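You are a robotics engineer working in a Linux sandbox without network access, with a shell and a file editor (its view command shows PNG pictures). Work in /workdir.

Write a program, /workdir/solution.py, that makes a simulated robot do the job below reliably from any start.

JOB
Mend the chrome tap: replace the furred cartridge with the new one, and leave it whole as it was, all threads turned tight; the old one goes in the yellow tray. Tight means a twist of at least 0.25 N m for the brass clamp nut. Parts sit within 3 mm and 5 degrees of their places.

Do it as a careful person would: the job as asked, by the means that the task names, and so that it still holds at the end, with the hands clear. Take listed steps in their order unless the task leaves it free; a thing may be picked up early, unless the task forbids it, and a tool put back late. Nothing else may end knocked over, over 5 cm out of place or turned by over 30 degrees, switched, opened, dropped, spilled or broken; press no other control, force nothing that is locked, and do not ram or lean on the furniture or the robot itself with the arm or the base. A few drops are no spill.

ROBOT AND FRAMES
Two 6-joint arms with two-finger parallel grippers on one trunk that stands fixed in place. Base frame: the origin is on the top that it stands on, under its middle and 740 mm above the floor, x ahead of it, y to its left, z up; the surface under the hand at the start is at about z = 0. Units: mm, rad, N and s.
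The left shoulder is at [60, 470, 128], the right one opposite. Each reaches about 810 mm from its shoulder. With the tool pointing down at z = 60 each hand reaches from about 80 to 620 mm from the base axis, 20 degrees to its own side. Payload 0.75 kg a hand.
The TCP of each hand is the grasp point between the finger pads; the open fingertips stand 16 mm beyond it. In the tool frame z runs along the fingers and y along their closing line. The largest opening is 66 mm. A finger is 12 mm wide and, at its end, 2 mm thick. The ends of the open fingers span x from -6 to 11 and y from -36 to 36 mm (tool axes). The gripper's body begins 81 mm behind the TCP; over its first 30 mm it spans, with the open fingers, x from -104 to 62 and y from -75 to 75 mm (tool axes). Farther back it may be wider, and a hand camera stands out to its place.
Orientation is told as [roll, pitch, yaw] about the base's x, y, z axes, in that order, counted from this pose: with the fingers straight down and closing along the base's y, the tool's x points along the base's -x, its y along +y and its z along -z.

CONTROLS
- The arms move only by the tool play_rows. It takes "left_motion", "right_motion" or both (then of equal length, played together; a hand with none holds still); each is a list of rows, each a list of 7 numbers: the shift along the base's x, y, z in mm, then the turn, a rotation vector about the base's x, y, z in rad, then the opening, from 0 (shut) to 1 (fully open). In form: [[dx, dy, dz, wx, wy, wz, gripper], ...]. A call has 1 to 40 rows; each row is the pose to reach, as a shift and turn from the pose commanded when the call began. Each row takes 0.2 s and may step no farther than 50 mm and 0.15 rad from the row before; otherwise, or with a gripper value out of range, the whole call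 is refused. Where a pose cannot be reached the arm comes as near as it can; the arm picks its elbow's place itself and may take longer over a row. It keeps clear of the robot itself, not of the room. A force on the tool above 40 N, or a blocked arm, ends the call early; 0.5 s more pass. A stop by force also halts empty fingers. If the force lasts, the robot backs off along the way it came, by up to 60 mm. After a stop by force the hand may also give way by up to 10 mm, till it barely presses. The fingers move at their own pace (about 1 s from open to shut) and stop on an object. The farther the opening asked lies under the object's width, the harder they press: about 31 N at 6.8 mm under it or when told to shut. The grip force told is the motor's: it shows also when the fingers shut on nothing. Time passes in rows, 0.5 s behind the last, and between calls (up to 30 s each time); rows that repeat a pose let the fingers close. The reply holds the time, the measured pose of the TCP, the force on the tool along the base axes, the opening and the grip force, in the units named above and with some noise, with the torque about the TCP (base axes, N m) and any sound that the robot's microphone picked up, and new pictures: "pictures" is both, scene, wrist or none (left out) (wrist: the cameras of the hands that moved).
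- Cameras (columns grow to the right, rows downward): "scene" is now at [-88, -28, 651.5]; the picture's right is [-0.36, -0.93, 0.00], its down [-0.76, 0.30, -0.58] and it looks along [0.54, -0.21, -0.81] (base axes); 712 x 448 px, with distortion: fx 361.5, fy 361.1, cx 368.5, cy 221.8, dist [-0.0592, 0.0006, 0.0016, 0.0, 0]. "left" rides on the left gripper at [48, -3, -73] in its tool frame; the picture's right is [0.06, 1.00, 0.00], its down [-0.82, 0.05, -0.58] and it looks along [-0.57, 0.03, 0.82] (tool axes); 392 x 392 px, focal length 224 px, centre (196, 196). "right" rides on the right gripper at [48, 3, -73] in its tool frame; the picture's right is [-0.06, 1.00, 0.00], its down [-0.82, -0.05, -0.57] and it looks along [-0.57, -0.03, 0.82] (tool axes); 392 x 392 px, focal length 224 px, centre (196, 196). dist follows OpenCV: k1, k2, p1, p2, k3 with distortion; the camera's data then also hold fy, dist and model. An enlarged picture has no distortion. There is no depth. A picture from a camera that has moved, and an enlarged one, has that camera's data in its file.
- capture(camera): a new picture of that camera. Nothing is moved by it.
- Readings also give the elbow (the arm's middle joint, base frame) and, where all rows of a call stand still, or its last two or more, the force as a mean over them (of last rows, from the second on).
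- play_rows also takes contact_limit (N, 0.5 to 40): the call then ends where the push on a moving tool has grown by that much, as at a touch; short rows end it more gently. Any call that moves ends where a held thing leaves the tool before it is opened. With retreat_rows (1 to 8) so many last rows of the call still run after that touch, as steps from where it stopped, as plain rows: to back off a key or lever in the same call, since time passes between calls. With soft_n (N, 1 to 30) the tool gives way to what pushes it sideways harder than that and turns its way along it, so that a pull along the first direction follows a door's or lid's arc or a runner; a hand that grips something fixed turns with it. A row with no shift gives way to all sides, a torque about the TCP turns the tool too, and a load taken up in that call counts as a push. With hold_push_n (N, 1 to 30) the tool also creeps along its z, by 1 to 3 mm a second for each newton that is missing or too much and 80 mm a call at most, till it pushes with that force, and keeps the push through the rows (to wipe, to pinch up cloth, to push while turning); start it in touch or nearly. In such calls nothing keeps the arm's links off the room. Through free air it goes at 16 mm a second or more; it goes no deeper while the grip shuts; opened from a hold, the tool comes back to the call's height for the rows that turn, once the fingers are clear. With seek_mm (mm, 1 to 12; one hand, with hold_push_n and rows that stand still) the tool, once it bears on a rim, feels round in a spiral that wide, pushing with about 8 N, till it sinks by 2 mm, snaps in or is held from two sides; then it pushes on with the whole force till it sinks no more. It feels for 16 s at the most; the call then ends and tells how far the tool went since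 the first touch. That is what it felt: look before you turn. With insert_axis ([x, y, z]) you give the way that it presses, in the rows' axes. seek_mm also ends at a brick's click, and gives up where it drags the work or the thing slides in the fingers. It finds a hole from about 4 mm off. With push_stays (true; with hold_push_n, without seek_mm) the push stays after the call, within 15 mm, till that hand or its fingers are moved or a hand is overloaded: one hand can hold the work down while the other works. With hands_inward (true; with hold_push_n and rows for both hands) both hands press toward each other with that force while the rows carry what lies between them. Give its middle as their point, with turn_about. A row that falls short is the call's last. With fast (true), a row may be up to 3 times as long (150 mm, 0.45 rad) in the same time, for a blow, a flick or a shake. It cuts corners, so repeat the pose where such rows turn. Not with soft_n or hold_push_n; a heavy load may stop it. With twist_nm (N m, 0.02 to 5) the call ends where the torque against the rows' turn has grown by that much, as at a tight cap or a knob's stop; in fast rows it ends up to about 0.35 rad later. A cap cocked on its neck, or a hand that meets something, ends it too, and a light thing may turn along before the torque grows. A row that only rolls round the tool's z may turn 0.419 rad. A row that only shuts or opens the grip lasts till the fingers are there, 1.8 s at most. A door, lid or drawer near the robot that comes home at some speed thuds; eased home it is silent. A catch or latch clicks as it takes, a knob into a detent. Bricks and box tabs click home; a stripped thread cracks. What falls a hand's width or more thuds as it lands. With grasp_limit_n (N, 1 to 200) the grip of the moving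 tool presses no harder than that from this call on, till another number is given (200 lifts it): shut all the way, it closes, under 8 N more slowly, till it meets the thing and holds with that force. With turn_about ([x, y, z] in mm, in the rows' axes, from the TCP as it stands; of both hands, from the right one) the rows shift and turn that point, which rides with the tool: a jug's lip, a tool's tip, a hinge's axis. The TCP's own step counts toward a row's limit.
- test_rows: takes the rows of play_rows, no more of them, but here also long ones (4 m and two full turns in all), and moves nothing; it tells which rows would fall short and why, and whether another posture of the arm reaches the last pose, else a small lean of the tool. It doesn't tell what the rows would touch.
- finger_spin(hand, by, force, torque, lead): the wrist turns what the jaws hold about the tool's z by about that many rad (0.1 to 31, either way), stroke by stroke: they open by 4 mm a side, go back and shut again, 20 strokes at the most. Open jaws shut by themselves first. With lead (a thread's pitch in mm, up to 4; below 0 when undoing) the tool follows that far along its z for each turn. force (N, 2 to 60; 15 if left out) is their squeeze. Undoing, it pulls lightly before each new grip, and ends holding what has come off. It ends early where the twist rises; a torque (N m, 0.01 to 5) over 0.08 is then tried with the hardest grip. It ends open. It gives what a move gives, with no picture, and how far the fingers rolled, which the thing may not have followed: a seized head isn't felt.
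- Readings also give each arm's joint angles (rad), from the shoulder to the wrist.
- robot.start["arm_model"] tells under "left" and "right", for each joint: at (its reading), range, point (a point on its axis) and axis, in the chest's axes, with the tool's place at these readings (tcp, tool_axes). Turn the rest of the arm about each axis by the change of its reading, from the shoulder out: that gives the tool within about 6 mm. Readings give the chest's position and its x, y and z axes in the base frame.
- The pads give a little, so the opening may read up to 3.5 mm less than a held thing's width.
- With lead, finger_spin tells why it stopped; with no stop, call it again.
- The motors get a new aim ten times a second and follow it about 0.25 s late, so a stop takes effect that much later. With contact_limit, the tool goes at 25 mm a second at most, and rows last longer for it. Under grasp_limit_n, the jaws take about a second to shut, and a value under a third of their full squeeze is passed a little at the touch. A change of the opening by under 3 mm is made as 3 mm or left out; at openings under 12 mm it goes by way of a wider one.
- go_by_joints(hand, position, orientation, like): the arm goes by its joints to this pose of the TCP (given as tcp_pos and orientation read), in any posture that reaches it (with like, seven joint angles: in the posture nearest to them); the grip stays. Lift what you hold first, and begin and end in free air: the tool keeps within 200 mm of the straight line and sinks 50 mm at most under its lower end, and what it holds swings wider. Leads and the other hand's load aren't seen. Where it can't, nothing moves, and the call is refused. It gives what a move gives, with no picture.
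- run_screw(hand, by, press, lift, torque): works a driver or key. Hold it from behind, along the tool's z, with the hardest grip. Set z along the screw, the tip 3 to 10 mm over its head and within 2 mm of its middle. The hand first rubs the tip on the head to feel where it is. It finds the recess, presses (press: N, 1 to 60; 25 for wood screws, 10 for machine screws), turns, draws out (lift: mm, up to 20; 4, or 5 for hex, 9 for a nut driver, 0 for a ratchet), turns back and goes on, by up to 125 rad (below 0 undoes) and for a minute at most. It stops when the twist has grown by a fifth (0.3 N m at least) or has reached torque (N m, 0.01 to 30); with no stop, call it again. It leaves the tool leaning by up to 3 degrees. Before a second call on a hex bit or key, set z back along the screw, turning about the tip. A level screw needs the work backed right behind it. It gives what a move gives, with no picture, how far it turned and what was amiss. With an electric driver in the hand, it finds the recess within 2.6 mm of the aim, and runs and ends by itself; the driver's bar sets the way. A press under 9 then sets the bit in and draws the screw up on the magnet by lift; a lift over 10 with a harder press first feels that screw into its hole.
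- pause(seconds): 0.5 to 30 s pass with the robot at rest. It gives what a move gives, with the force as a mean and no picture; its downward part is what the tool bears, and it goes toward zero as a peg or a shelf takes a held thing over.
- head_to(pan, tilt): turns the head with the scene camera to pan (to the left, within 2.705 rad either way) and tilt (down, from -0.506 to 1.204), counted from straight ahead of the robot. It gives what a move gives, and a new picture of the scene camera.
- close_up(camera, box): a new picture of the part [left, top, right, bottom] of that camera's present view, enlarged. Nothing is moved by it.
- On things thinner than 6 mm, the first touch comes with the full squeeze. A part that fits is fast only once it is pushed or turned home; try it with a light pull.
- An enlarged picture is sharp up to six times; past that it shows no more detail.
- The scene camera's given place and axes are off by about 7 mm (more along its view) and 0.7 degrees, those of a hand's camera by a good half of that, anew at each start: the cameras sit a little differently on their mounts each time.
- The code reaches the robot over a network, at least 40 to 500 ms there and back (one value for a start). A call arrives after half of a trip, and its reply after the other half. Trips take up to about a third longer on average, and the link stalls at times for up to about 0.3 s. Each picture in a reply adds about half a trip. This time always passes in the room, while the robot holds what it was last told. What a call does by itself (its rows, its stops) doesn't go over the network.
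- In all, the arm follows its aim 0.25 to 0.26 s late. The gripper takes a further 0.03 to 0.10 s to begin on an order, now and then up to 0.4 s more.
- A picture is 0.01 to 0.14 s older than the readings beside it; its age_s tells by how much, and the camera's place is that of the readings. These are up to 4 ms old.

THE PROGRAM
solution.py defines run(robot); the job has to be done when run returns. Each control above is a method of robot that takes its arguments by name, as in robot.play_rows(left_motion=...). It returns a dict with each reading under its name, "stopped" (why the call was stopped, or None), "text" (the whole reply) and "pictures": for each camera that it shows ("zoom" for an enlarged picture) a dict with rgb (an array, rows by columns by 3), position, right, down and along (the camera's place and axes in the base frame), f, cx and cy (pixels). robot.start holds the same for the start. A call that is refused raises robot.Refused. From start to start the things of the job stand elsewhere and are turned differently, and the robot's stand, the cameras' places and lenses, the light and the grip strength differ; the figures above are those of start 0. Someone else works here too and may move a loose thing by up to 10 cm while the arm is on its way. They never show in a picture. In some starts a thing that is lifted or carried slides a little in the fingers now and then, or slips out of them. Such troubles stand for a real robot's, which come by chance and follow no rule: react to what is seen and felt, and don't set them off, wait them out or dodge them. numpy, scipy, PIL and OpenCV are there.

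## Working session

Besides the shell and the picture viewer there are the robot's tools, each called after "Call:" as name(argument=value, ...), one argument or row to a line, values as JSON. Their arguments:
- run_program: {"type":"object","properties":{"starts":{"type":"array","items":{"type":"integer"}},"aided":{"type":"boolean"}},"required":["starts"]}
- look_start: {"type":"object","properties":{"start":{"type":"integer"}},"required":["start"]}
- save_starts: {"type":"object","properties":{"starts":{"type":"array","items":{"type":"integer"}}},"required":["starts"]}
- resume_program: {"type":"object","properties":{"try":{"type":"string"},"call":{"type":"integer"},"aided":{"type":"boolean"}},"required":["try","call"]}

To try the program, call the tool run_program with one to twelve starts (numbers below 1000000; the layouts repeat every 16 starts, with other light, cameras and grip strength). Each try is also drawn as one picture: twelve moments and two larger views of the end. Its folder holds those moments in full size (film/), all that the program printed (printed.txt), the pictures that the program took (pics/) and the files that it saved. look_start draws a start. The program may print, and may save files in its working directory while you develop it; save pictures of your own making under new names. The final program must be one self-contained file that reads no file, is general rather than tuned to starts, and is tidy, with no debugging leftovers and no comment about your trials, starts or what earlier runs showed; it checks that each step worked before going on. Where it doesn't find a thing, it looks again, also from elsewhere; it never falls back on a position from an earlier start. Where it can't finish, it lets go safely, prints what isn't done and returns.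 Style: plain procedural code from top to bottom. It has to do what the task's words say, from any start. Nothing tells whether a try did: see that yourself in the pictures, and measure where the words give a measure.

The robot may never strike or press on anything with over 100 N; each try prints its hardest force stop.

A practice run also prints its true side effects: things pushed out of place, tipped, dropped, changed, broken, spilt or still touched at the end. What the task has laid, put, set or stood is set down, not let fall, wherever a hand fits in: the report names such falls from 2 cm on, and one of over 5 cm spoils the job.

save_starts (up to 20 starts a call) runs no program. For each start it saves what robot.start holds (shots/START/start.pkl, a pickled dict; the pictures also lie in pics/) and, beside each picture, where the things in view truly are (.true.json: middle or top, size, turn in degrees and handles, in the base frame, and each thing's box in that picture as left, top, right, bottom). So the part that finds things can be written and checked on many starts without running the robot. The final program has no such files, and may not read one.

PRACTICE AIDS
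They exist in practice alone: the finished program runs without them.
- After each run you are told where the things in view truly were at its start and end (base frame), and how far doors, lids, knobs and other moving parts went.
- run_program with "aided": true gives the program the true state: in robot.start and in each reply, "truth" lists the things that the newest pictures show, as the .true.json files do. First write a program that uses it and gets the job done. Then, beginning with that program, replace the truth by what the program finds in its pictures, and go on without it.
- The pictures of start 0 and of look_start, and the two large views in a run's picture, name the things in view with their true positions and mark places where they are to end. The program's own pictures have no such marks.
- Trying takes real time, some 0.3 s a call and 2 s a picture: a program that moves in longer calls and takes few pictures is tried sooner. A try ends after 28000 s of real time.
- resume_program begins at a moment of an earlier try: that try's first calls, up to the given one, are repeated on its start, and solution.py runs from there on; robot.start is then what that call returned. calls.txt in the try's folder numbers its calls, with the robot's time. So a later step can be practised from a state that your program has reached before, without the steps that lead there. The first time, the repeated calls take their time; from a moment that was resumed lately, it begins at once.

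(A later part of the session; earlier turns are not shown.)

```bash
cd /workdir; sed -n 860,1200p dev/final.py
```

```text
        side = 1 if hand == 'left' else -1
        go(job, hand, over((lookout[0], lookout[1] * side), 215, -45 * side), 30)
        return look(job, hand, None)
    withdraw(job, 'right' if hand == 'left' else 'left')
    pic = picture(job, 'scene', box_round(job, [(x, y, z) for x in (-240, 140) for y in (-340, 340) for z in (0, 60)]))
    pic['T'] = job['base'] @ told_pose(pic)
    return pic


def see_on_tap(job, name, rise, most=np.inf):
    """The pose of a part on the tap, sought up to rise above its seat; None if none of three sides shows it under most."""
    seat = PARTS[name]['seat']
    guess, reach = upright(job['axis'], seat + .4 * rise), (.7, .7, .6 * rise) if rise else (3, 3, 0)
    for yaw in (YAW, YAW - 25, YAW + 25):
        go(job, 'left', over(job['axis'], 190, yaw), 20, 1.)
        P, seen = fit_part(look(job, 'left'), PARTS[name], guess, reach, (0, 0, .1 * (name == 'lever')))
        if seen > .6 and P[2, 3] < seat + most:
            return P
    return None


def see_stem(job):
    """The pose of the cartridge in the tap, its y axis along the dark bar on its neck; None if it is not made out."""
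    wide, guess = look(job, 'left'), upright(job['axis'], 146)
    middle = project(lens(wide), wide['T'], guess[:3, 3]) * (VIEW[2] - VIEW[0]) / len(wide['rgb']) + VIEW[:2]
    pic = look(job, 'left', np.r_[middle - 65, middle + 65])
    P, seen = fit_part(pic, PARTS['stem'], guess, (1.5, 1.5, 3), (.015, .015, .05), range(0, 180, 6))
    return P if seen > .62 else None


def see_on_mat(job, hand, name, xy, reach):
    """The pose of a part that stands on the mat within reach of xy; None if outline and colour do not show it."""
    pic, part = look(job, hand), PARTS[name]
    P, seen = fit_part(pic, part, upright(xy, MAT_Z + part['height']), (reach, reach, 0))
    if name == 'lever':
        P, seen = fit_part(pic, part, P, (2, 2, 0), (0, 0, .1), range(0, 180, 10))
        red = colours_at(pic, P, [(0, y, 0) for y in part['dots']])[:, 0]
        P = turned(P, 180 * (red[0] > red[1]))
    places, score = colour_match(pic, name)
    tinted = score[np.linalg.norm(places - P[:2, 3], axis=2) < 20].max(initial=0) > .1
    expected = np.linalg.norm(P[:2, 3] - xy) < 2
    return P if seen > (.9 if not tinted else .45 if expected else .65) else None


def inspect(job, hand, name, xy):
    """Look at a place on the mat from above; the part's pose if it is there."""
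    above = holding(name, upright(xy, MAT_Z + PARTS[name]['height']), YAW if hand == 'left' else bearing(job, hand, xy))
    if joints_for(job, hand, at_height(above, 130))[1] > 5:
        return None
    here = tool(job, hand)
    if here[2, 3] < 110:
        go(job, hand, at_height(here, 130), 25)
    if here[2, 3] > 150 or abs(xy[1]) < 100:
        go(job, hand, at_height(above, 170 if abs(xy[1]) > 100 else 200), 30, 1.)
    go(job, hand, at_height(above, 125 if abs(xy[1]) > 70 else 190), 25, 1.)
    return see_on_mat(job, hand, name, xy, 30)


def find(job, hand, name):
    """The pose of a loose part: where it last was, or else where a wide picture shows its colour."""
    P = inspect(job, hand, name, job['places'][name][:2, 3]) if name in job['places'] else None
    others = [Q[:2, 3] for other, Q in job['places'].items() if other != name]
    for lookout in LOOKOUTS:
        if P is not None:
            break
        for xy in colour_spots(look_round(job, hand, lookout), name):
            if P is None and all(np.linalg.norm(xy - other) > 25 for other in others):
                P = inspect(job, hand, name, xy)
    if P is None:
        raise Trouble('the %s was not found' % name)
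    job['places'][name] = P
    return P


def find_tray(job):
    """The pose of the yellow tray's rim, and the picture that shows it."""
    for lookout in LOOKOUTS:
        pic = look_round(job, 'right', lookout)
        fits = [fit_part(pic, PARTS['tray'], upright(xy, TRAY_Z), (35, 35, 0), (0, 0, .05), range(-90, 90, 6))
                for xy in colour_spots(pic, 'tray')[:2]]
        P, seen = max(fits, key=lambda fit: fit[1], default=(None, 0))
        if seen > .5:
            return P, pic
    raise Trouble('the yellow tray was not found')


# ---------------------------------------------------------------- holding parts

def obstacles(job, name):
    """Points on the tops of the tap, its slab, the leaflet behind the mat, and the other parts that lie about."""
    edges = [circle(25, 165), line((0, 10, 106), (-170, 10, 106)), line((0, -10, 106), (-170, -10, 106))]
    edges += [line((-75, y, 33), (75, y, 33), 20) for y in (-98, 98)]
    edges += [line((134 + .7 * z, -200, z), (134 + .7 * z, 200, z), 30) for z in (20, 70, 120)]
    points = [edge[:, :3] for edge in edges]
    for other, P in job['places'].items():
        if other != name:
            points.append(apply(P, circle(PARTS[other]['radius'], 0)[:, :3]))
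        if other == 'lever':
            points += [apply(P, line((-28, y, 0), (-95, y, 0))[:, :3]) for y in (-7, 7)]
    return np.vstack(points)


def clear_yaw(job, hand, name, P):
    """A yaw, as near the usual one as may be, at which the open hand gets down round the part at P."""
    usual = bearing(job, hand, P[:2, 3]) if hand == 'right' else YAW + heading(P) * (name == 'lever')
    points, levels, half = obstacles(job, name), [-81, -60, 15], min(33, PARTS[name]['width'] / 2 + 10)

    def merit(change):
        goal = holding(name, P, usual + change)
        x, y, z = apply(inv(goal), points).T
        room = np.max([z - 15, np.abs(y) - np.interp(z, levels, [75, half + 41, half + 2]),
                       x - np.interp(z, levels, [62, 40, 9]), np.interp(z, levels, [-104, -30, -1]) - x], 0)
        return min(room.min(), 7) - abs(change) / 100 - joints_for(job, hand, goal)[1]
    return usual + max((0, -15, 15, 55, 70, 85) if name == 'lever' else range(-90, 91, 15), key=merit)


def take_hold(job, hand, name, P):
    """Shut the fingers on the part that stands at P, and note its pose in them (held); true if they have it."""
    arm, width = job[hand], grip(job, hand, 0)
    T = tool(job, hand)
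    arm['load'], arm['held'] = name, inv(T) @ upright(P[:2, 3], P[2, 3], heading(P if name == 'lever' else T))
    arm['held'][1, 3] = 0
    job['places'].pop(name, None)
    return abs(width - PARTS[name]['width']) < 3


def part_at(job, hand):
    return tool(job, hand) @ job[hand]['held']


def carrying(job, hand, P):
    """The tool pose that has the held part at P."""
    return P @ inv(job[hand]['held'])


def check_hold(job, hand):
    name = job[hand]['load']
    if 'left the tool' in job['now']['text'] or opening(job, hand) < PARTS[name]['width'] - 6:
        job['places'][name] = part_at(job, hand)
        raise Slipped('the %s slipped out of the fingers' % name)


def see_held(job, hand):
    """Measure how the part lies in the fingers."""
    check_hold(job, hand)
    arm = job[hand]
    pic, part = look(job, hand), PARTS[arm['load']]
    turn = np.degrees(np.arctan2(*arm['held'][1, :2]))
    guess, freedom = turned(part_at(job, hand), -turn), (.02, .1, .1 * ('dots' in part))
    fits = [fit_part(pic, part, guess, (10, 2, 10), freedom, [turn])]
    if fits[0][1] < .7:
        for lean in (-.15, .15, -.3, .3):
            fits.append(fit_part(pic, part, guess @ small([0, 0, 0, 0, lean, 0]), (12, 2, 14), freedom, [turn]))
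    P, seen = max(fits, key=lambda fit: fit[1])
    if seen > .55:
        arm['held'] = inv(tool(job, hand)) @ P


def carry(job, hand, P, pace=25.):
    go(job, hand, carrying(job, hand, P), pace)
    check_hold(job, hand)


def fetch(job, hand, name):
    """Find a loose part, look at it once more from close by, and lift it."""
    width = PARTS[name]['width']
    for _ in range(5):
        P = find(job, hand, name)
        yaw = clear_yaw(job, hand, name, P)
        if abs(yaw - heading(tool(job, hand))) > 20:
            go(job, hand, at_height(holding(name, P, yaw), tool(job, hand)[2, 3]))
        go(job, hand, moved(holding(name, P, yaw), [0, 0, 40]), 15, 1.)
        P = see_on_mat(job, hand, name, P[:2, 3], 10)
        if P is None:
            continue
        if name in ('ring', 'nut'):
            grip(job, hand, (width + 20) / 66)
        approach(job, hand, holding(name, P, yaw))
        settle(job, hand, holding(name, P, yaw), 1.3)
        if take_hold(job, hand, name, P):
            go(job, hand, moved(tool(job, hand), [0, 0, 50]), 12)
            see_held(job, hand)
            return
        job['places'][name] = P
        grip(job, hand, (width + 18) / 67)
    raise Trouble('the fingers do not get hold of the ' + name)


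def lift_clear(job, hand):
    """Lift the held part straight up till it is clear of the tap."""
    name, start = job[hand]['load'], tool(job, hand)
    part = PARTS[name]
    clear = part['meets'] + 15 if name == 'cartridge' else STEM_TOP + part['height'] + 12
    for _ in range(3):
        offset = tool(job, hand)[2, 3] - part_at(job, hand)[2, 3]
        if part_at(job, hand)[2, 3] < part['meets'] - 3:
            creep(job, hand, at_height(start, part['meets'] + offset), 5)
        if part_at(job, hand)[2, 3] < clear:
            approach(job, hand, at_height(start, clear + offset))
        see_held(job, hand)
        if part_at(job, hand)[2, 3] > clear - 6:
            return
    raise Slipped('the %s does not lift off' % name)


def push_home(job, hand, turn):
    """Lower the held part over the tap's axis till it is on its seat, or nearly; false if it will not go."""
    part, tilt = PARTS[job[hand]['load']], job[hand]['held'][0, 2]
    for attempt, offset in enumerate([(0, 0), (-.7, -.6), (.6, -.7), (-.6, .7), (.7, .6), (0, 0)]):
        xy = job['axis'] + offset
        carry(job, hand, upright(xy, part['meets'] + 16, turn), 7)
        see_held(job, hand)
        if creep(job, hand, carrying(job, hand, upright(xy, part['guided'], turn))):
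            push_down(job, hand, 8)
        elif attempt % 2 == 0:
            push_down(job, hand, 8, 3, seek_mm=3)
        see_held(job, hand)
        if part['seat'] + part['slack'] < part_at(job, hand)[2, 3] < part['guided'] - 3:
            creep(job, hand, carrying(job, hand, upright(job['axis'], part['seat'] + part['slack'] - 3, turn)))
            see_held(job, hand)
        P = part_at(job, hand)
        if P[2, 3] < part['seat'] + part['slack'] and P[2, 2] > .99:
            return True
        approach(job, hand, moved(tool(job, hand), [0, 0, part['meets'] + 14 - P[2, 3]]))
        if abs(job[hand]['held'][0, 2] - tilt) > .14:
            break
    return False


def set_down(job, name):
    """Take the part in the left hand from over the tap to a free place on the mat."""
    part, taken = PARTS[name], obstacles(job, name)[:, :2]
    turn = 0 if name == 'lever' else YAW
    leave_tap(job, 'left')
    if abs(joints(job, 'left')[5] - .4) > 1.5:
        roll(job, .4 - joints(job, 'left')[5])
    carry(job, 'left', upright(BESIDE, 165 + part['height'], turn), 30)
    for place in PLACES:
        if np.linalg.norm(taken - place, axis=1).min() < part['radius'] + 20:
            continue
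        P = upright(place, MAT_Z + part['height'], turn)
        carry(job, 'left', moved(P, [0, 0, 70]), 30)
        carry(job, 'left', moved(P, [0, 0, 22]), 15)
        see_held(job, 'left')
        if creep(job, 'left', carrying(job, 'left', moved(P, [0, 0, 2])), 5) or part_at(job, 'left')[2, 3] < P[2, 3] + 8:
            job['places'][name] = at_height(part_at(job, 'left'), P[2, 3])
            grip(job, 'left', min(1, (part['width'] + 16) / 66))
            go(job, 'left', moved(tool(job, 'left'), [0, 0, 80]), 20)
            go(job, 'left', over(BESIDE, 200, YAW), 30, 1.)
            return
        carry(job, 'left', moved(P, [0, 0, 70]), 15)
    raise Trouble('there is no free place on the mat for the ' + name)


# ---------------------------------------------------------------- stripping the tap

def regrip_nut(job, top, angle):
    """Open, wind the last joint to angle, and take the nut, whose top is at this height."""
    P = upright(job['axis'], top)
    for _ in range(3):
        if opening(job, 'left') < 30:
            let_go(job, 'left')
            go(job, 'left', over(job['axis'], 190, YAW), 15)
            approach(job, 'left', holding('nut', P, YAW, 0))
        grip(job, 'left', 1)
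        settle(job, 'left', moved(holding('nut', P, heading(tool(job, 'left')), 0), [0, 0, 5]), 3)
        wind_to(job, angle)
        settle(job, 'left', holding('nut', P, heading(tool(job, 'left')), 0))
        if take_hold(job, 'left', 'nut', P):
            return
    raise Slipped('the fingers do not get hold of the nut')


def nut_lifts(job):
    if not creep(job, 'left', moved(tool(job, 'left'), [0, 0, 12])):
        return False
    see_held(job, 'left')
    return part_at(job, 'left')[2, 3] > THREAD_START + 5


def unscrew(job, top):
    """Turn the nut up its thread and lift it off; one that only rests on the thread's start lifts, but does not turn."""
    raised = top > PARTS['nut']['seat'] + 1
    for stroke in range(9):
        regrip_nut(job, top, -2.6)
        if (raised or stroke > 3) and nut_lifts(job):
            return
        if not roll(job, 5.2, PITCH):
            top = min(top + 1.25, THREAD_START)
            if top > THREAD_START - .5 and nut_lifts(job):
                return
    raise Trouble('the nut does not come off its thread')


def pull_lever(job, attempt):
    """Pull the lever off briskly: under a slow pull the fingers creep off it and the tap lifts along."""
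    if tool(job, 'left')[2, 3] < PARTS['shroud']['seat'] + 19.5:
        raise Slipped('the fingers reach past the lever to the shroud')
    play(job, 'left', [np.array([0, 0, 45 + 10 * attempt, 0, 0, 0])], fast=attempt > 0)
    see_held(job, 'left')
    if part_at(job, 'left')[2, 3] < PARTS['lever']['seat'] + 10:
        raise Slipped('the lever stayed on its stem')


def take_off(job, name, P, attempt):
    """Grip the part that sits on the tap at P, free it and lift it clear."""
    goal = holding(name, P, YAW, dict(lever=20, nut=0).get(name))
    if name == 'lever' or abs(heading(tool(job, 'left')) - YAW) > 10:
        go(job, 'left', at_height(goal, 190), 15)
    approach(job, 'left', goal)
    if name == 'nut':
        unscrew(job, P[2, 3])
    else:
        settle(job, 'left', goal, 1.2)
        if not take_hold(job, 'left', name, P):
            raise Slipped('the fingers missed the ' + name)
    if name == 'lever':
        pull_lever(job, attempt)
    lift_clear(job, 'left')


def strip(job, name, disturbed=False):
    """Take a part off the tap and stand it on the mat; if it slips out on the way, see where it has got to."""
    for attempt in range(6):
        fell = job['places'].get(name)
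        P = None
        if fell is None or np.hypot(*fell[:2, 3]) < 40:
            come_near_tap(job)
            P = see_on_tap(job, name, 14 if attempt or disturbed else 0)
        if P is None and fell is None:
            raise Trouble('the %s is not to be seen on the tap' % name)
        if P is None:
            find(job, 'left', name)
            return
        if name in ('shroud', 'nut') and not (attempt or disturbed):
            job['axis'] = P[:2, 3]
        try:
            take_off(job, name, P, attempt)
            set_down(job, name)
            return
        except Slipped as setback:
```

```bash
cd /workdir; sed -n 1200,1490p dev/final.py
```

```text
        except Slipped as setback:
            print('Setback: %s.' % setback)
            let_go(job, 'left')
    raise Trouble('the %s does not come off' % name)


# ---------------------------------------------------------------- exchanging the cartridge

def take_old(job):
    """Lift the old cartridge out of the tap by its neck."""
    P = upright(job['axis'], PARTS['cartridge']['seat'])
    usual = bearing(job, 'right', job['axis'])
    go(job, 'right', moved(over(job['axis'], 190, usual, 35), 2 * AWAY['right']), 30, 1.)
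    for yaw in (usual, usual - 10, usual + 10):
        go(job, 'right', over(job['axis'], 190, yaw, 35), 20)
        shown, seen = fit_part(look(job, 'right'), dict(PARTS['stem'], pairs=[]), P, (4, 4, 4), (0, 0, .03))
        if seen > .55:
            break
    else:
        raise Trouble('the old cartridge is not to be seen in the tap')
    across = tool(job, 'right')[:3, 1]
    P = moved(P, across * (across @ gap(shown, P)[:3]))
    approach(job, 'right', holding('cartridge', P, yaw, 35))
    settle(job, 'right', holding('cartridge', P, yaw, 35))
    if not take_hold(job, 'right', 'cartridge', P):
        raise Slipped('the fingers missed the old cartridge')
    lift_clear(job, 'right')
    leave_tap(job, 'right')


def lying_at(spot):
    """The pose of a cartridge, its foot just touching down, that is being laid on its side at a spot."""
    return upright(spot[:2, 3], 50.5, 110 + heading(spot)) @ small([16, 0, 0, 0, np.radians(65), 0])


def lay_down(job, spot):
    carry(job, 'right', moved(lying_at(spot), [0, 0, 25]), 12)
    carry(job, 'right', moved(lying_at(spot), [0, 0, 10]), 8)
    push_down(job, 'right', 4, 8)
    grip(job, 'right', .55)
    go(job, 'right', moved(tool(job, 'right'), [0, 0, 90]), 15)


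def lay_in_tray(job, tray):
    """Take the held cartridge over the tray, see that this is still there, and lay the cartridge in it."""
    for _ in range(3):
        carry(job, 'right', upright([-100, -150], 190, 70), 30)
        carry(job, 'right', moved(lying_at(tray), [0, 0, 75]), 30)
        see_held(job, 'right')
        tray, seen = fit_part(look(job, 'right', None), PARTS['tray'], tray, (20, 20, 0), (0, 0, .05))
        if seen > .33:
            lay_down(job, tray)
            return
        tray = find_tray(job)[0]
    raise Trouble('the yellow tray is not where it seemed to be')


def tray_filled(job):
    """Whether something that is not yellow, and about as large as a cartridge, lies in the tray."""
    tray, pic = find_tray(job)
    colours = colours_at(pic, tray, grid((40, 50, 0), 2))
    blue = np.log((colours[:, 2] + 8) / (colours[:, 1] + 8))
    return np.mean(blue > np.median(blue) + .55) > .12


def remove_old(job):
    """Lift the old cartridge out of the tap and lay it in the tray."""
    for _ in range(4):
        tray = find_tray(job)[0]
        try:
            take_old(job)
            lay_in_tray(job, tray)
        except Slipped as setback:
            print('Setback: %s.' % setback)
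            let_go(job, 'right')
        if tray_filled(job):
            job['places'].pop('cartridge', None)
            return
    raise Trouble('the old cartridge does not get into the tray')


def put_in(job):
    """Stand the cartridge that the right hand holds in the tap's bore."""
    yaw = bearing(job, 'right', job['axis'])
    clear = upright(job['axis'], PARTS['cartridge']['meets'] + 18, yaw)
    carry(job, 'right', moved(clear, 2 * AWAY['right']), 30)
    carry(job, 'right', clear, 15)
    see_held(job, 'right')
    if not (push_home(job, 'right', yaw) or push_home(job, 'right', yaw - 10)):
        raise Trouble('the new cartridge does not go into the tap')
    let_go(job, 'right')


def turn_home(job):
    """Turn the new cartridge till the tongue under it drops into its slot."""
    come_near_tap(job)
    yaw, pushes = YAW, 0
    for attempt in range(12):
        go(job, 'left', over(job['axis'], 188, yaw), 15)
        P = see_stem(job)
        if P is None:
            yaw = YAW + 15 * (-1) ** attempt
            continue
        off = (heading(P) + 90) % 180 - 90
        if pushes and P[2, 3] < 145 + 1.5 * pushes and abs(off) < min(4.5, 2.5 + pushes / 2):
            leave_tap(job, 'left')
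            return
        goal = over(job['axis'], 144, yaw)
        approach(job, 'left', goal)
        settle(job, 'left', goal, 1.2)
        grip(job, 'left', 0)
        roll(job, np.radians(-off), pace=.2)
        push_down(job, 'left', 5, 6)
        pushes += 1
        let_go(job, 'left')
    raise Trouble('the new cartridge does not drop into its slot')


def fit_new(job):
    """Stand the new cartridge in the tap and turn it into its slot."""
    for _ in range(4):
        try:
            fetch(job, 'right', 'cartridge')
            put_in(job)
        except Slipped as setback:
            print('Setback: %s.' % setback)
            let_go(job, 'right')
            if np.hypot(*job['places']['cartridge'][:2, 3]) > 10:
                continue
            del job['places']['cartridge']
        withdraw(job, 'right')
        turn_home(job)
        return
    raise Trouble('the new cartridge does not stay in the fingers')


# ---------------------------------------------------------------- building the tap up again

def put_on(job, name):
    """Take the part in the left hand from the mat down on to the tap; false if it had to go back to the mat."""
    part = PARTS[name]
    turn = 0 if name == 'lever' else YAW
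    clear = upright(job['axis'], STEM_TOP + part['height'] + 13, turn)
    carry(job, 'left', upright(BESIDE, 165 + part['height'], turn), 30)
    carry(job, 'left', moved(clear, AWAY['left']), 30)
    see_held(job, 'left')
    carry(job, 'left', clear, 12)
    if push_home(job, 'left', turn):
        return True
    lift_clear(job, 'left')
    set_down(job, name)
    return False


def tighten(job):
    """Run the nut down its thread, then turn it on in small steps till it resists with well over the twist asked for."""
    rolled = 0.
    for stroke in range(10):
        regrip_nut(job, max(PARTS['nut']['seat'], THREAD_START - rolled * PITCH / (2 * np.pi)), 2.6)
        if not stroke:
            push_down(job, 'left', 4, 3)
        start, fast = joints(job, 'left')[5], rolled < 11
        stop = roll(job, -5.2 if fast else -3.9, PITCH, .4 if fast else .1, twist_nm=.25)
        rolled += start - joints(job, 'left')[5]
        if 'torque' in stop and rolled > 11:
            break
    else:
        raise Slipped('the nut does not run down its thread')
    for attempt in range(4):
        regrip_nut(job, PARTS['nut']['seat'], .5 + .13 * attempt)
        for _ in range(24):
            roll(job, -.025)
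            if -read_pose(job, 'left')[:3, 2] @ job['now']['left_wrist_torque'] > TIGHT - .03 * attempt:
                return
    raise Slipped('the nut does not come tight')


def check_seat(job, name, slack, askew):
    """The part's pose on the tap, which has to be within slack of its seat and turned by less than askew."""
    P = see_on_tap(job, name, slack + 2, slack)
    if P is None or abs(heading(P)) > askew:
        raise Slipped('the %s does not sit on the tap as it should' % name)
    return P


def line_up(job, name):
    """See that the part is ready to be pressed home, and turn the lever into line with the spout while it is still loose."""
    for _ in range(3):
        P = check_seat(job, name, PARTS[name]['slack'] + 2, 12)
        if abs(heading(P)) < 2:
            return
        approach(job, 'left', holding(name, P, YAW, 0))
        settle(job, 'left', holding(name, P, YAW, 0), 1.2)
        grip(job, 'left', 0)
        roll(job, np.radians(-heading(P)), pace=.05)
        let_go(job, 'left')


def ease_off(job):
    """Take a push back the way it came till the left hand rises, so that the fingertips do not drag what they pressed."""
    low, up = tool(job, 'left')[2, 3], row_for(job, 'left', np.array([0, 0, 12., 0, 0, 0]))[:3]
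    for _ in range(10):
        if tool(job, 'left')[2, 3] < low + 5:
            play(job, 'left', [np.r_[up, 0, 0, 0]])


def press_home(job, name):
    """Press the shroud or the lever down with the fingertips till it snaps in."""
    above = over(job['axis'], PARTS[name]['seat'] + 28, YAW, PARTS[name]['slant'])
    for attempt in range(4):
        if 'snap' in job['heard']:
            return
        line_up(job, name)
        approach(job, 'left', above)
        settle(job, 'left', above, 2)
        if grip(job, 'left', .45) > 36:
            grip(job, 'left', 1)
        else:
            push_down(job, 'left', 30 if attempt or name == 'lever' else 24, 12)
            if attempt > 1 and 'snap' not in job['heard']:
                play(job, 'left', ramp(np.array([0, 0, -24., 0, 0, 0]), 3))
            ease_off(job)
        approach(job, 'left', at_height(above, 195), 25)
    if 'snap' not in job['heard']:
        raise Slipped('the %s does not snap in' % name)


def refit(job, name):
    """Put a part back on the tap and make it fast; if that goes wrong, take it off and begin anew."""
    for _ in range(5):
        try:
            fetch(job, 'left', name)
            job['heard'] = ''
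            if not put_on(job, name):
                continue
            if name == 'nut':
                tighten(job)
            let_go(job, 'left')
            if name in ('shroud', 'lever'):
                press_home(job, name)
            check_seat(job, name, 3, 3.3)
            leave_tap(job, 'left')
            return
        except Slipped as setback:
            print('Setback: %s.' % setback)
            let_go(job, 'left')
            strip(job, name, True)
    raise Trouble('the %s does not go back on to the tap' % name)


# ---------------------------------------------------------------- the job

def clear_hands(job):
    """Set down whatever is still held, let go, and take both hands away."""
    for hand in ('left', 'right'):
        name = job[hand]['load']
        if name and opening(job, hand) > 5:
            x, y, z = part_at(job, hand)[:3, 3]
            if np.hypot(x, y) > 10 or z > PARTS[name]['meets']:
                if hand == 'left':
                    set_down(job, name)
                else:
                    carry(job, hand, upright([-100, -150], 190, 70), 30)
                    lay_down(job, upright([-150, -100], MAT_Z))
        let_go(job, hand)
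        withdraw(job, hand)


def run(robot):
    job = dict(robot=robot, now=robot.start, heard='', base=np.eye(4), axis=np.zeros(2), places={})
    stack = ['lever', 'shroud', 'nut', 'ring']
    steps = [('find the tap', get_ready, ())]
    steps += [('take the %s off' % name, strip, (name,)) for name in stack]
    steps += [('lay the old cartridge in the tray', remove_old, ()), ('put the new cartridge in', fit_new, ())]
    steps += [('put the %s back' % name, refit, (name,)) for name in reversed(stack)]
    mishaps = (Trouble, robot.Refused, ValueError, cv2.error)
    try:
        while steps:
            _, step, arguments = steps[0]
            step(job, *arguments)
            steps.pop(0)
        print('The tap has its new cartridge and is whole again; the old one is in the tray.')
    except mishaps as mishap:
        print('Stopped: %s. Not done: %s.' % (mishap, '; '.join(words for words, _, _ in steps)))
    try:
        if 'slab' in job:
            clear_hands(job)
    except mishaps as mishap:
        print('The hands are not clear: %s.' % mishap)
```

```bash
cd /workdir/dev; cat ff.py; echo ------; cat t65.py; echo ------; cat fd.py; echo ------; cat drop.py; echo -----; cat e30.py; echo -----; cat devlog.py; cat build.sh m1.py
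```

```text
PARTS['lever'].update(bore=14.5,handle=[((-27,8.5,-4),(-88,8.5,-4))])
PARTS['shroud'].update(bore=23.5);PARTS['nut'].update(bore=17.5);PARTS['ring'].update(bore=9.6)
def aspect(part, P, eye, whole):
    """Those edges of a part, lying anyhow, that an eye can see; dots and handle only if the whole part is asked for."""
    x, y, z = apply(inv(P), eye)
    r, h, aside = part['radius'], part['height'], np.hypot(x, y)
    top, under, flank = z > .2 * aside, z < -h - .2 * aside, aside > 2 * r
    arcs = part['arcs'] * int(top) + [(r, -h, 0, 360), (part['bore'], -h, 0, 360)] * int(under)
    arcs += [(r, level, -70, 70) for level, shown in ((0, top), (-h, under)) if flank and not shown]
    return dict(arcs=arcs, flanks=[(r, -h, 0)] * int(flank), dots=part.get('dots', []) * int(whole and top), pairs=part.get('handle', []) * whole)

def refine_fallen(pics, part, P, whole):
    def view(pic):
        eye = pic['T'][:3, 3]
        shape = aspect(part, P, eye, whole)
        return pic, lambda v: drawn(lens(pic), pic['T'], outline_of(shape, P @ small(v), eye))
    tries = [(0, 0, 0, 0, 0, a) for a in np.arange(-3.14, 3.14, .04)] * whole
    v, seen = fit_outline([view(pic) for pic in pics], [5, 5, 5, .2, .2, 3 if whole else 1e-5], tries, (6, 4, 3, 2))
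    return P @ small(v), seen

def fit_fallen(pics, name, xy):
    part, shifts = PARTS[name], grid((28, 28, 10), 4) * [1, 1, 2]
    coarse, found = [slopes(pic, 2.5) for pic in pics], []
    for lean in np.radians(range(0, 181, 18)):
        for turn in np.linspace(0, 360, 1 + int(19 * np.sin(lean)), endpoint=False):
            P = upright(xy, 34, turn) @ small([0, 0, 0, 0, lean, 0]) @ upright((0, 0), part['height'] / 2)
            outlines = [outline_of(aspect(part, P, pic['T'][:3, 3], False), P, pic['T'][:3, 3])[::3] for pic in pics]
            scores = sum(scan(*view, shifts) for view in zip(pics, coarse, outlines))
            found.append((scores.max(), moved(P, shifts[np.argmax(scores)])))
    found.sort(key=lambda f: -f[0])
    fits=[refine_fallen(pics, part, P, False) for _, P in found[:8]]
    P, seen = max(fits, key=lambda fit: fit[1])
    return (*refine_fallen(pics, part, P, 'handle' in part),found,fits)
------
exec(open('fd.py').read());exec(open('ff.py').read())
from multiprocessing import Pool
def one(d):
    t0=time.time();r=fit_fallen(d['pics'],d['name'],d['xy']);return (*r,time.time()-t0)
def judge(d,P):
    t=d['truth'];c=apply(P,[-33*(d['name']=='lever'),0,-PARTS[d['name']]['height']/2])
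    return c-(np.array(t['centre'])-[*d['tap'],0]),np.degrees(np.arccos(np.clip(P[2,2],-1,1)))
if __name__=='__main__':
    if sys.argv[1:]==['old']: R=pickle.load(open('/tmp/R.pkl','rb'))
    else:
        with Pool(2) as p: R=p.map(one,D,1)
    pickle.dump(R,open('/tmp/R.pkl','wb'));ims=[]
    for d,(P,seen,found,fits,t) in zip(D,R):
        e,tilt=judge(d,P);bad=np.linalg.norm(e)>5 or abs(tilt-d['truth']['tilt'])>7
        print(d['id'],d['name'],e,'tilt %d/%d seen %.2f'%(tilt,d['truth']['tilt'],seen),'coarse %.2f'%(found[0][0]/3),np.array([f[1] for f in fits]).round(2).tolist(),'%ds'%t,'BAD'*int(bad))
        if bad:
            for p in d['pics']:
                eye=p['T'][:3,3];ims.append(crop(p,[*d['xy'],30],150,232,drawn(lens(p),p['T'],outline_of(aspect(PARTS[d['name']],P,eye,True),P,eye))[0]))
    if ims: grid_out(ims,6)
------
import pickle,glob,sys,time
exec(open('/workdir/dev/final.py').read())
np.set_printoptions(precision=1,suppress=True,linewidth=200)
D=[]
for f in sorted(glob.glob('/workdir/runs/061_*/drops.pkl')):
    o=pickle.load(open(f,'rb'))
    for d in o['drops']: D.append(dict(d,id=f.split('start')[1][:3],bare=o['bare'],tap=o['tap']))
def crop(pic,mid3,size=140,out=196,pts=None):
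    mid=project(lens(pic),pic['T'],mid3);k=out/size
    im=cv2.resize(cv2.getRectSubPix(pic['rgb'][:,:,::-1].copy(),(size,size),tuple(map(float,mid))),(out,out),interpolation=cv2.INTER_CUBIC)
    for q in ([] if pts is None else pts): cv2.circle(im,tuple(np.round((q-mid+size/2)*k).astype(int).tolist()),0,(0,255,0),-1)
    return im
def grid_out(ims,cols,out='/workdir/chk.png'):
    while len(ims)%cols: ims.append(0*ims[0])
    cv2.imwrite(out,np.vstack([np.hstack(ims[i:i+cols]) for i in range(0,len(ims),cols)]))
------
def drop(job,name,s=None):
    h=PARTS[name]['height'];turn=0 if name=='lever' else YAW
    a=part_at(job,'left')[:3,3];way=np.array([a,a+AWAY['left'],[*BESIDE,165+h],[-60,170,120+h]])
    s=np.random.uniform(.3,2.3) if s is None else s
    f=lambda s:np.array([np.interp(s,range(4),way[:,k]) for k in range(3)])
    if s>1: leave_tap(job,'left')
    p,q=f(s),f(s+.7)
    carry(job,'left',upright(p,p[2],turn),20)
    go(job,'left',carrying(job,'left',upright(q,max(q[2],190),turn)),15,1.)
    job['left']['load']=None;job['places'][name]=upright(q,q[2])
    say('DROP',name,round(s,2))
def true_of(job,name):
    t=[t for k,t in job['robot'].truth.items() if name in k and 'tray' not in k]
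    return t[0] if t else None
def tap_xy(job):
    tr=job['robot'].start['truth'];tr=tr['things'] if isinstance(tr,dict) else tr
    return np.array([t for t in tr if t['name']=='plumbing job board' and 'centre' in t][0]['centre'][:2])+[40,0]
-----
def drop(job,name,s=None):
    h=PARTS[name]['height'];turn=0 if name=='lever' else YAW
    a=part_at(job,'left')[:3,3];way=np.array([a,a+AWAY['left'],[*BESIDE,165+h],[-60,170,120+h]])
    s=np.random.uniform(.3,2.3) if s is None else s
    f=lambda s:np.array([np.interp(s,range(4),way[:,k]) for k in range(3)])
    if s>1: leave_tap(job,'left')
    p,q=f(s),f(s+.7)
    carry(job,'left',upright(p,p[2],turn),20)
    go(job,'left',carrying(job,'left',upright(q,max(q[2],190),turn)),15,1.)
    job['left']['load']=None;job['places'][name]=upright(q,q[2])
    say('DROP',name,round(s,2))
def true_of(job,name):
    t=[t for k,t in job['robot'].truth.items() if name in k and 'tray' not in k]
    return t[0] if t else None
def tap_xy(job):
    tr=job['robot'].start['truth'];tr=tr['things'] if isinstance(tr,dict) else tr
    return np.array([t for t in tr if t['name']=='plumbing job board' and 'centre' in t][0]['centre'][:2])+[40,0]
def run(robot):
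    job=dev_job(robot);job['base']=np.eye(4);np.random.seed(None)
    get_ready(job)
    out=dict(bare=look_round(job,'left',None),drops=[],tap=tap_xy(job))
    for name in ('lever','shroud','nut'):
      try:
        come_near_tap(job);P=see_on_tap(job,name,0)
        if name!='lever': job['axis']=P[:2,3]
        take_off(job,name,P,0)
        drop(job,name)
        wide=look_round(job,'left',None);t=true_of(job,name)
        if t is None: print(name,'gone');continue
        xy=np.array(t['centre'][:2])-out['tap'];print(name,xy,t['centre'][2],t['yaw'],t['tilt'])
        if name=='lever':
            a=np.radians(t['yaw']+90);xy=xy+33*np.array([np.cos(a),np.sin(a)])*(1 if t['tilt']<90 else -1)
        xy=xy+np.random.uniform(-8,8,2);pics=[]
        for yaw in (YAW-60,YAW,YAW+60):
            go(job,'left',aimed([*xy,195],yaw)@pose(np.eye(3),[60,0,0]),30);pics.append(look(job,'left'))
        out['drops'].append(dict(name=name,wide=wide,pics=pics,xy=xy,truth=t));job['places'][name]=upright(xy,35)
        save_state(job)
        pickle.dump(out,open('drops.pkl','wb'))
      except Trouble as e: print(name,e);let_go(job,'left')
-----
import json, pickle, base64, zlib, traceback
np.set_printoptions(precision=3,suppress=True,linewidth=200)
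JOB={}
class Logger:
    def __init__(s,robot,n=0):
        s.robot=robot;s.start=robot.start;s.Refused=robot.Refused;s.n=n-1;s.job=None;s.truth={};s.note('start',{},robot.start)
    def note(s,name,kw,r):
        s.n+=1
        d={k:v for k,v in r.items() if k!='pictures'}
        for c,p in r.get('pictures',{}).items():
            cv2.imwrite('p%03d_%s.png'%(s.n,c),p['rgb'][:,:,::-1]); d.setdefault('pics',{})[c]={k:v for k,v in p.items() if k!='rgb'}
        tr=r.get('truth') or []
        if r.get('pictures'): s.truth={}
        for t in (tr['things'] if isinstance(tr,dict) else tr):
            if 'centre' in t: s.truth[t['name']]=t
        x={}
        j=s.job
        if j and 'left' in j and 'right' in j and 'base' in j:
            old=j['now']
            if 'left_tcp_pos' in r: j['now']=r
            for h in('left','right'): x[h]=tool(j,h);x[h+'_mount']=j[h]['mount']
            j['now']=old
        extra=[l[:110] for l in r.get('text','').split('\n') if l.startswith(('heard','stopped','left hand','right hand'))]
        if extra: say('!!',*extra)
        with open('log.jsonl','a') as f: f.write(json.dumps(dict(n=s.n,call=name,kw=kw,r=d,x=x),default=lambda o:np.array(o).tolist())+'\n')
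        return r
    def __getattr__(s,name):
        return lambda **kw: s.note(name,kw,getattr(s.robot,name)(**kw))
def say(*a):
    with open('dev.txt','a') as f: print(JOB['robot'].n if JOB else 0,*a,file=f)
def show(job,t='',h='left'):
    r=job['now'];T=tool(job,h);e=np.degrees(Rot.from_matrix(T[:3,:3]@DOWN).as_euler('xyz'))
    say(t,'p',T[:3,3].round(1),'o',e.round(1),'F',r[h+'_contact_force'],'Tz',r[h+'_wrist_torque'][2],'w',r[h+'_gripper_width'],'q6 %.2f'%r[h+'_joint angles'][-1])
def save_state(job):
    j={k:v for k,v in job.items() if k not in('robot','now')}
    for h in('left','right'): j[h]=dict(j[h],pic=None,views=[{k:v for k,v in w.items() if k!='pic'} for w in j[h]['views']])
    j['n']=job['robot'].n
    pickle.dump(j,open('state_%d.pkl'%job['robot'].n,'wb'))
def dev_job(robot):
    old=pickle.loads(zlib.decompress(base64.b64decode(STATE))) if STATE else {}
    robot=Logger(robot,old.pop("n",0));job=JOB;job.update(robot=robot,now=robot.start,axis=np.zeros(2),places={},heard='')
    job.update(old)
    robot.job=job
    return job
def truths(*names):
    return ' '.join('%s %s y%d t%d'%(k.split()[0][:3] if 'cartr' in k else '',[int(c) for c in t['centre']],t['yaw'],t['tilt']) for k,t in JOB['robot'].truth.items() if any(n in k for n in names))
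def hook(name,before=None,after=None):
    if name not in globals(): return
    f=globals()[name]
    def g(*a,**k):
        if before: before(*a,**k)
        r=f(*a,**k)
        if after: after(r,*a,**k)
        return r
    globals()[name]=g
def _fit(r,pic,part,guess,reach,*a,**k):
    name=[k for k,v in PARTS.items() if v['arcs' if 'arcs' in v else 'boxes'] is part.get('arcs' if 'arcs' in v else 'boxes')];name=name[0] if name else '?';P=r[0]
    say('  fit',name,tuple(reach),P[:3,3].round(1),'lean',np.degrees(P[:2,2]).round(1),'yaw %.0f'%heading(P),'seen %.2f'%r[1],'| T',truths(dict(socket='body',stem='cartr').get(name,name)))
hook('fit_part',after=_fit)
hook('see_held',after=lambda r,job,h:say('  held',job[h]['held'][:3,3].round(1),'yaw %.1f'%heading(part_at(job,h))))
hook('see_stem',after=lambda r,job:r is None or say('  stem yaw %.1f'%heading(r)))
hook('take_hold',after=lambda r,job,h,n,P:show(job,'grip '+n,h))
hook('push_down',after=lambda r,job,h,f,*a,**k:show(job,'push %s %s'%(f,k or ''),h))
hook('roll',after=lambda r,job,a,*b,**k:(job['now']['left_gripper_width']<50) and show(job,'roll %.2f'%a))
hook('fit_outline',after=lambda r,views,*a,**k:len(views)==2 and say('fingers',r[0].round(3),round(r[1],2)))
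for _n in 'strip set_down refit find put_on tighten press_home remove_old lay_in_tray fit_new put_in turn_home clear_hands'.split():
    hook(_n,before=lambda job,*a,_n=_n,**k:(say('==',_n,*[x for x in a if isinstance(x,str)]),save_state(job)))
hook('clear_yaw',after=lambda r,*a:say('  yaw %.0f'%r))
hook('colour_spots',after=lambda r,pic,n:say('  spots',n,[q.round().tolist() for q in r]))
def _cm(r,pic,name):
    JOB_last[:]=[r]
JOB_last=[]
hook('colour_match',after=_cm)
hook('see_on_mat',after=lambda r,*a:r is None or say('  tint %.2f'%JOB_last[0][1][np.linalg.norm(JOB_last[0][0]-r[:2,3],axis=2)<20].max()))
def _go(r,job,h,goal,pace=25.,*a,**k):
    with open('go.txt','a') as f: print(job['robot'].n,h,pace,*goal[:3,3].round(1),*gap(tool(job,h),goal).round(3),file=f)
hook('go',after=_go)
def _creep(r,job,h,goal,*a):
    say('  creep',r,job['robot'].n-JOB['n0'],'calls, miss',gap(goal,tool(job,h))[:3].round(1),'Fz',job['now'][h+'_contact_force'][2])
hook('creep',before=lambda *a:JOB.update(n0=JOB['robot'].n),after=_creep)
def _slip(self,*a):
    Exception.__init__(self,*a);say('!! SLIPPED',*a)
Slipped.__init__=_slip
def _tr(self,*a):
    Exception.__init__(self,*a);say('!! TROUBLE',*a)
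Trouble.__init__=_tr
hook('tray_filled',after=lambda r,job:say('  tray filled',r))
#!/bin/bash
# build.sh main.py [state.pkl]   (final build: cp dev/final.py solution.py)
cd /workdir/dev
( cat final.py; echo; echo "Rot=Rotation"; cat devlog.py; echo
python3 -c "
import sys,zlib,base64
print('STATE=',repr(base64.b64encode(zlib.compress(open('/workdir/'+sys.argv[1],'rb').read())).decode()) if len(sys.argv)>1 else None)" $2
cat $1 ) > ../solution.py
python3 -m py_compile ../solution.py
_run=run
def run(robot):
    L=Logger(robot);JOB['robot']=L
    hook('get_ready',before=lambda job:setattr(L,'job',job))
    try: _run(L)
    except Exception as e:
        say(traceback.format_exc()[-600:]);print('CRASHED',L.n,repr(e))
```

```bash
cd /workdir/dev
python3 t65.py old; cat > t66.py <<'E'
exec(open('fd.py').read())
for d in D: print(d['id'],d['name'],d['xy'].round(),d['tap'].round(),d['truth']['centre'][2],d['truth']['tilt'],d['wide']['rgb'].shape)
E
python3 t66.py; ls ../runs/061_start170
```

```text
170 lever [2.2 1.2 2. ] tilt 178/180 seen 0.92 coarse 0.95 [0.73, 0.87, 0.87, 0.72, 0.85, 0.54, 0.9, 0.74] 15s 
170 shroud [ 2.  -1.8 -0.9] tilt 85/90 seen 0.73 coarse 0.74 [0.73, 0.66, 0.66, 0.63, 0.63, 0.65, 0.72, 0.6] 11s 
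171 lever [ 22.7 -14.6 -25.8] tilt 64/90 seen 0.55 coarse 0.68 [0.61, 0.57, 0.66, 0.57, 0.61, 0.61, 0.64, 0.61] 9s BAD
171 shroud [1.9 0.5 1.7] tilt 179/180 seen 0.93 coarse 0.88 [0.81, 0.82, 0.8, 0.94, 0.8, 0.81, 0.63, 0.63] 11s 
171 nut [ 0.6 -0.3  0.3] tilt 31/32 seen 0.94 coarse 0.91 [0.93, 0.9, 0.92, 0.85, 0.56, 0.54, 0.8, 0.76] 11s 
172 lever [ 1.   0.1 -0.2] tilt 10/10 seen 0.84 coarse 0.87 [0.71, 0.68, 0.72, 0.78, 0.72, 0.78, 0.66, 0.79] 11s 
172 shroud [ 0.5 -0.   1.2] tilt 179/180 seen 0.76 coarse 0.79 [0.75, 0.64, 0.8, 0.64, 0.69, 0.73, 0.61, 0.72] 11s 
172 nut [ 1.8  0.1 -0.4] tilt 179/180 seen 0.90 coarse 0.97 [0.9, 0.91, 0.9, 0.9, 0.91, 0.82, 0.7, 0.9] 15s 
173 lever [1.2 2.2 1. ] tilt 3/0 seen 0.83 coarse 0.79 [0.69, 0.67, 0.69, 0.66, 0.67, 0.74, 0.63, 0.76] 10s 
173 shroud [ 0.7  0.3 -0.2] tilt 0/0 seen 0.83 coarse 0.80 [0.65, 0.71, 0.84, 0.78, 0.56, 0.64, 0.78, 0.83] 11s 
174 lever [ 1.5 -0.  -0.2] tilt 26/25 seen 0.89 coarse 0.85 [0.74, 0.69, 0.81, 0.8, 0.74, 0.78, 0.65, 0.68] 10s 
174 shroud [-0.1 -1.1 -0.2] tilt 0/0 seen 0.89 coarse 0.86 [0.89, 0.72, 0.72, 0.62, 0.88, 0.87, 0.61, 0.57] 10s 
174 nut [-0.1 -1.7 -0.3] tilt 0/0 seen 1.00 coarse 1.00 [1.0, 0.99, 1.0, 1.0, 1.0, 1.0, 1.0, 0.6] 8s 
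175 lever [ 1.1  0.  -0.4] tilt 13/13 seen 0.86 coarse 0.88 [0.75, 0.67, 0.7, 0.72, 0.85, 0.82, 0.79, 0.74] 23s 
175 shroud [ 0.2 -1.3 -0.2] tilt 1/0 seen 0.82 coarse 0.71 [0.75, 0.82, 0.61, 0.69, 0.74, 0.76, 0.78, 0.78] 10s 
175 nut [ 2.  -0.  -0.1] tilt 89/90 seen 0.90 coarse 0.84 [0.87, 0.9, 0.63, 0.67, 0.7, 0.63, 0.56, 0.67] 10s 
176 lever [-0.   0.1  0.5] tilt 2/0 seen 0.81 coarse 0.84 [0.68, 0.69, 0.64, 0.62, 0.66, 0.72, 0.73, 0.64] 11s 
176 shroud [2.  0.  0.8] tilt 141/142 seen 0.84 coarse 0.81 [0.85, 0.75, 0.68, 0.73, 0.68, 0.76, 0.72, 0.7] 12s 
176 nut [ 2.  -1.2 -3.8] tilt 177/180 seen 0.84 coarse 0.91 [0.83, 0.81, 0.79, 0.71, 0.67, 0.6, 0.6, 0.72] 20s 
177 lever [ 1.5  2.1 -2.3] tilt 177/180 seen 0.90 coarse 0.87 [0.89, 0.91, 0.65, 0.85, 0.69, 0.59, 0.92, 0.91] 10s 
177 shroud [ 1.5 -0.9 -0.4] tilt 2/0 seen 0.74 coarse 0.70 [0.75, 0.7, 0.75, 0.62, 0.61, 0.64, 0.63, 0.53] 14s 
178 lever [ 1.2  0.8 -0.2] tilt 1/0 seen 0.82 coarse 0.81 [0.62, 0.62, 0.59, 0.55, 0.77, 0.77, 0.61, 0.7] 10s 
178 shroud [-1.3  4.  -2.9] tilt 165/90 seen 0.68 coarse 0.76 [0.63, 0.67, 0.66, 0.64, 0.64, 0.68, 0.56, 0.62] 11s BAD
178 nut [ 3.  -0.4 -0.2] tilt 90/90 seen 0.89 coarse 0.87 [0.9, 0.71, 0.67, 0.69, 0.86, 0.71, 0.71, 0.64] 16s 
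179 lever [ 0.8 -0.4 -0.1] tilt 14/14 seen 0.88 coarse 0.87 [0.75, 0.84, 0.79, 0.83, 0.75, 0.67, 0.76, 0.8] 10s 
179 shroud [3.  0.7 2. ] tilt 172/180 seen 0.79 coarse 0.90 [0.81, 0.83, 0.79, 0.79, 0.69, 0.76, 0.8, 0.76] 10s BAD
179 nut [2.3 3.1 0.1] tilt 93/90 seen 0.74 coarse 0.85 [0.83, 0.94, 0.74, 0.75, 0.65, 0.92, 0.62, 0.62] 8s 
180 lever [ 2.8 -0.4  0.3] tilt 179/180 seen 0.89 coarse 0.88 [0.87, 0.67, 0.87, 0.87, 0.88, 0.89, 0.84, 0.75] 9s 
180 shroud [-0.5  0.3 -0.5] tilt 3/0 seen 0.76 coarse 0.72 [0.74, 0.78, 0.66, 0.51, 0.69, 0.61, 0.78, 0.62] 13s 
181 lever [-0.3 -0.5  0.3] tilt 178/180 seen 0.88 coarse 0.96 [0.86, 0.72, 0.91, 0.73, 0.81, 0.74, 0.87, 0.7] 14s 
181 shroud [-0.1  0.2  0.8] tilt 179/180 seen 0.87 coarse 0.88 [0.75, 0.9, 0.83, 0.75, 0.82, 0.79, 0.6, 0.72] 11s 
181 nut [-0.6 -1.6 -2. ] tilt 178/180 seen 0.97 coarse 0.98 [0.96, 0.97, 0.97, 0.97, 0.96, 0.97, 0.97, 0.77] 11s 
170 lever [ 59. 193.] [390.  40.] 22.0 180 (449, 712, 3)
170 shroud [-259.  231.] [390.  40.] 25.0 90 (449, 712, 3)
171 lever [-64.  84.] [390.  40.] 27.0 90 (449, 712, 3)
171 shroud [ 28. 169.] [390.  40.] 28.0 180 (449, 712, 3)
171 nut [-54.  92.] [390.  40.] 38.0 32 (449, 712, 3)
172 lever [-53. 133.] [290.  40.] 22.0 10 (449, 712, 3)
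172 shroud [-32.  66.] [290.  40.] 48.0 180 (449, 712, 3)
172 nut [-15. 189.] [290.  40.] 23.0 180 (449, 712, 3)
173 lever [ 34. 252.] [390.  40.] 22.0 0 (449, 712, 3)
173 shroud [-12.  76.] [390.  40.] 48.0 0 (449, 712, 3)
174 lever [-12. 116.] [390.  40.] 23.0 25 (449, 712, 3)
174 shroud [-51.  39.] [390.  40.] 48.0 0 (449, 712, 3)
174 nut [-148.   57.] [390.  40.] 23.0 0 (449, 712, 3)
175 lever [-48. 121.] [390.  40.] 22.0 13 (449, 712, 3)
175 shroud [-45.  43.] [390.  40.] 48.0 0 (449, 712, 3)
175 nut [-77. 193.] [390.  40.] 30.0 90 (449, 712, 3)
176 lever [-45. 131.] [290.  40.] 22.0 0 (449, 712, 3)
176 shroud [ 30. 114.] [290.  40.] 39.0 142 (449, 712, 3)
176 nut [-57.  86.] [290.  40.] 43.0 180 (449, 712, 3)
177 lever [-222.  167.] [390.  40.] 13.0 180 (449, 712, 3)
177 shroud [-24.  64.] [390.  40.] 48.0 0 (449, 712, 3)
178 lever [-25.  74.] [390.  40.] 42.0 0 (449, 712, 3)
178 shroud [-27. 206.] [390.  40.] 34.0 90 (449, 712, 3)
178 nut [-32. 157.] [390.  40.] 30.0 90 (449, 712, 3)
179 lever [-38. 117.] [390.  40.] 22.0 14 (449, 712, 3)
179 shroud [-13. 206.] [390.  40.] 28.0 180 (449, 712, 3)
179 nut [-108.  111.] [390.  40.] 30.0 90 (449, 712, 3)
180 lever [ 44. 223.] [390.  40.] 22.0 180 (449, 712, 3)
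180 shroud [-28.  61.] [390.  40.] 48.0 0 (449, 712, 3)
181 lever [-58. 204.] [290. -10.] 22.0 180 (449, 712, 3)
181 shroud [  7. 191.] [290. -10.] 28.0 180 (449, 712, 3)
181 nut [-68. 151.] [290. -10.] 23.0 180 (449, 712, 3)
calls.txt
dev.txt
drops.pkl
film
film.png
go.txt
log.jsonl
p000_left.png
p000_right.png
p000_scene.png
p003_scene.png
p004_zoom.png
p007_zoom.png
p009_zoom.png
p012_zoom.png
p015_zoom.png
p018_zoom.png
p021_zoom.png
p024_zoom.png
p027_zoom.png
p030_zoom.png
p033_zoom.png
p037_zoom.png
p039_zoom.png
p042_zoom.png
p045_zoom.png
p048_zoom.png
p051_zoom.png
p054_zoom.png
p057_zoom.png
p059_zoom.png
p063_zoom.png
p074_zoom.png
p076_zoom.png
p080_zoom.png
p083_zoom.png
p086_zoom.png
p089_zoom.png
p093_zoom.png
p111_zoom.png
p115_zoom.png
p118_zoom.png
p121_zoom.png
p124_zoom.png
p128_zoom.png
p168_zoom.png
p176_zoom.png
p181_zoom.png
pics
printed.txt
solution.py
state_124.pkl
state_89.pkl
```

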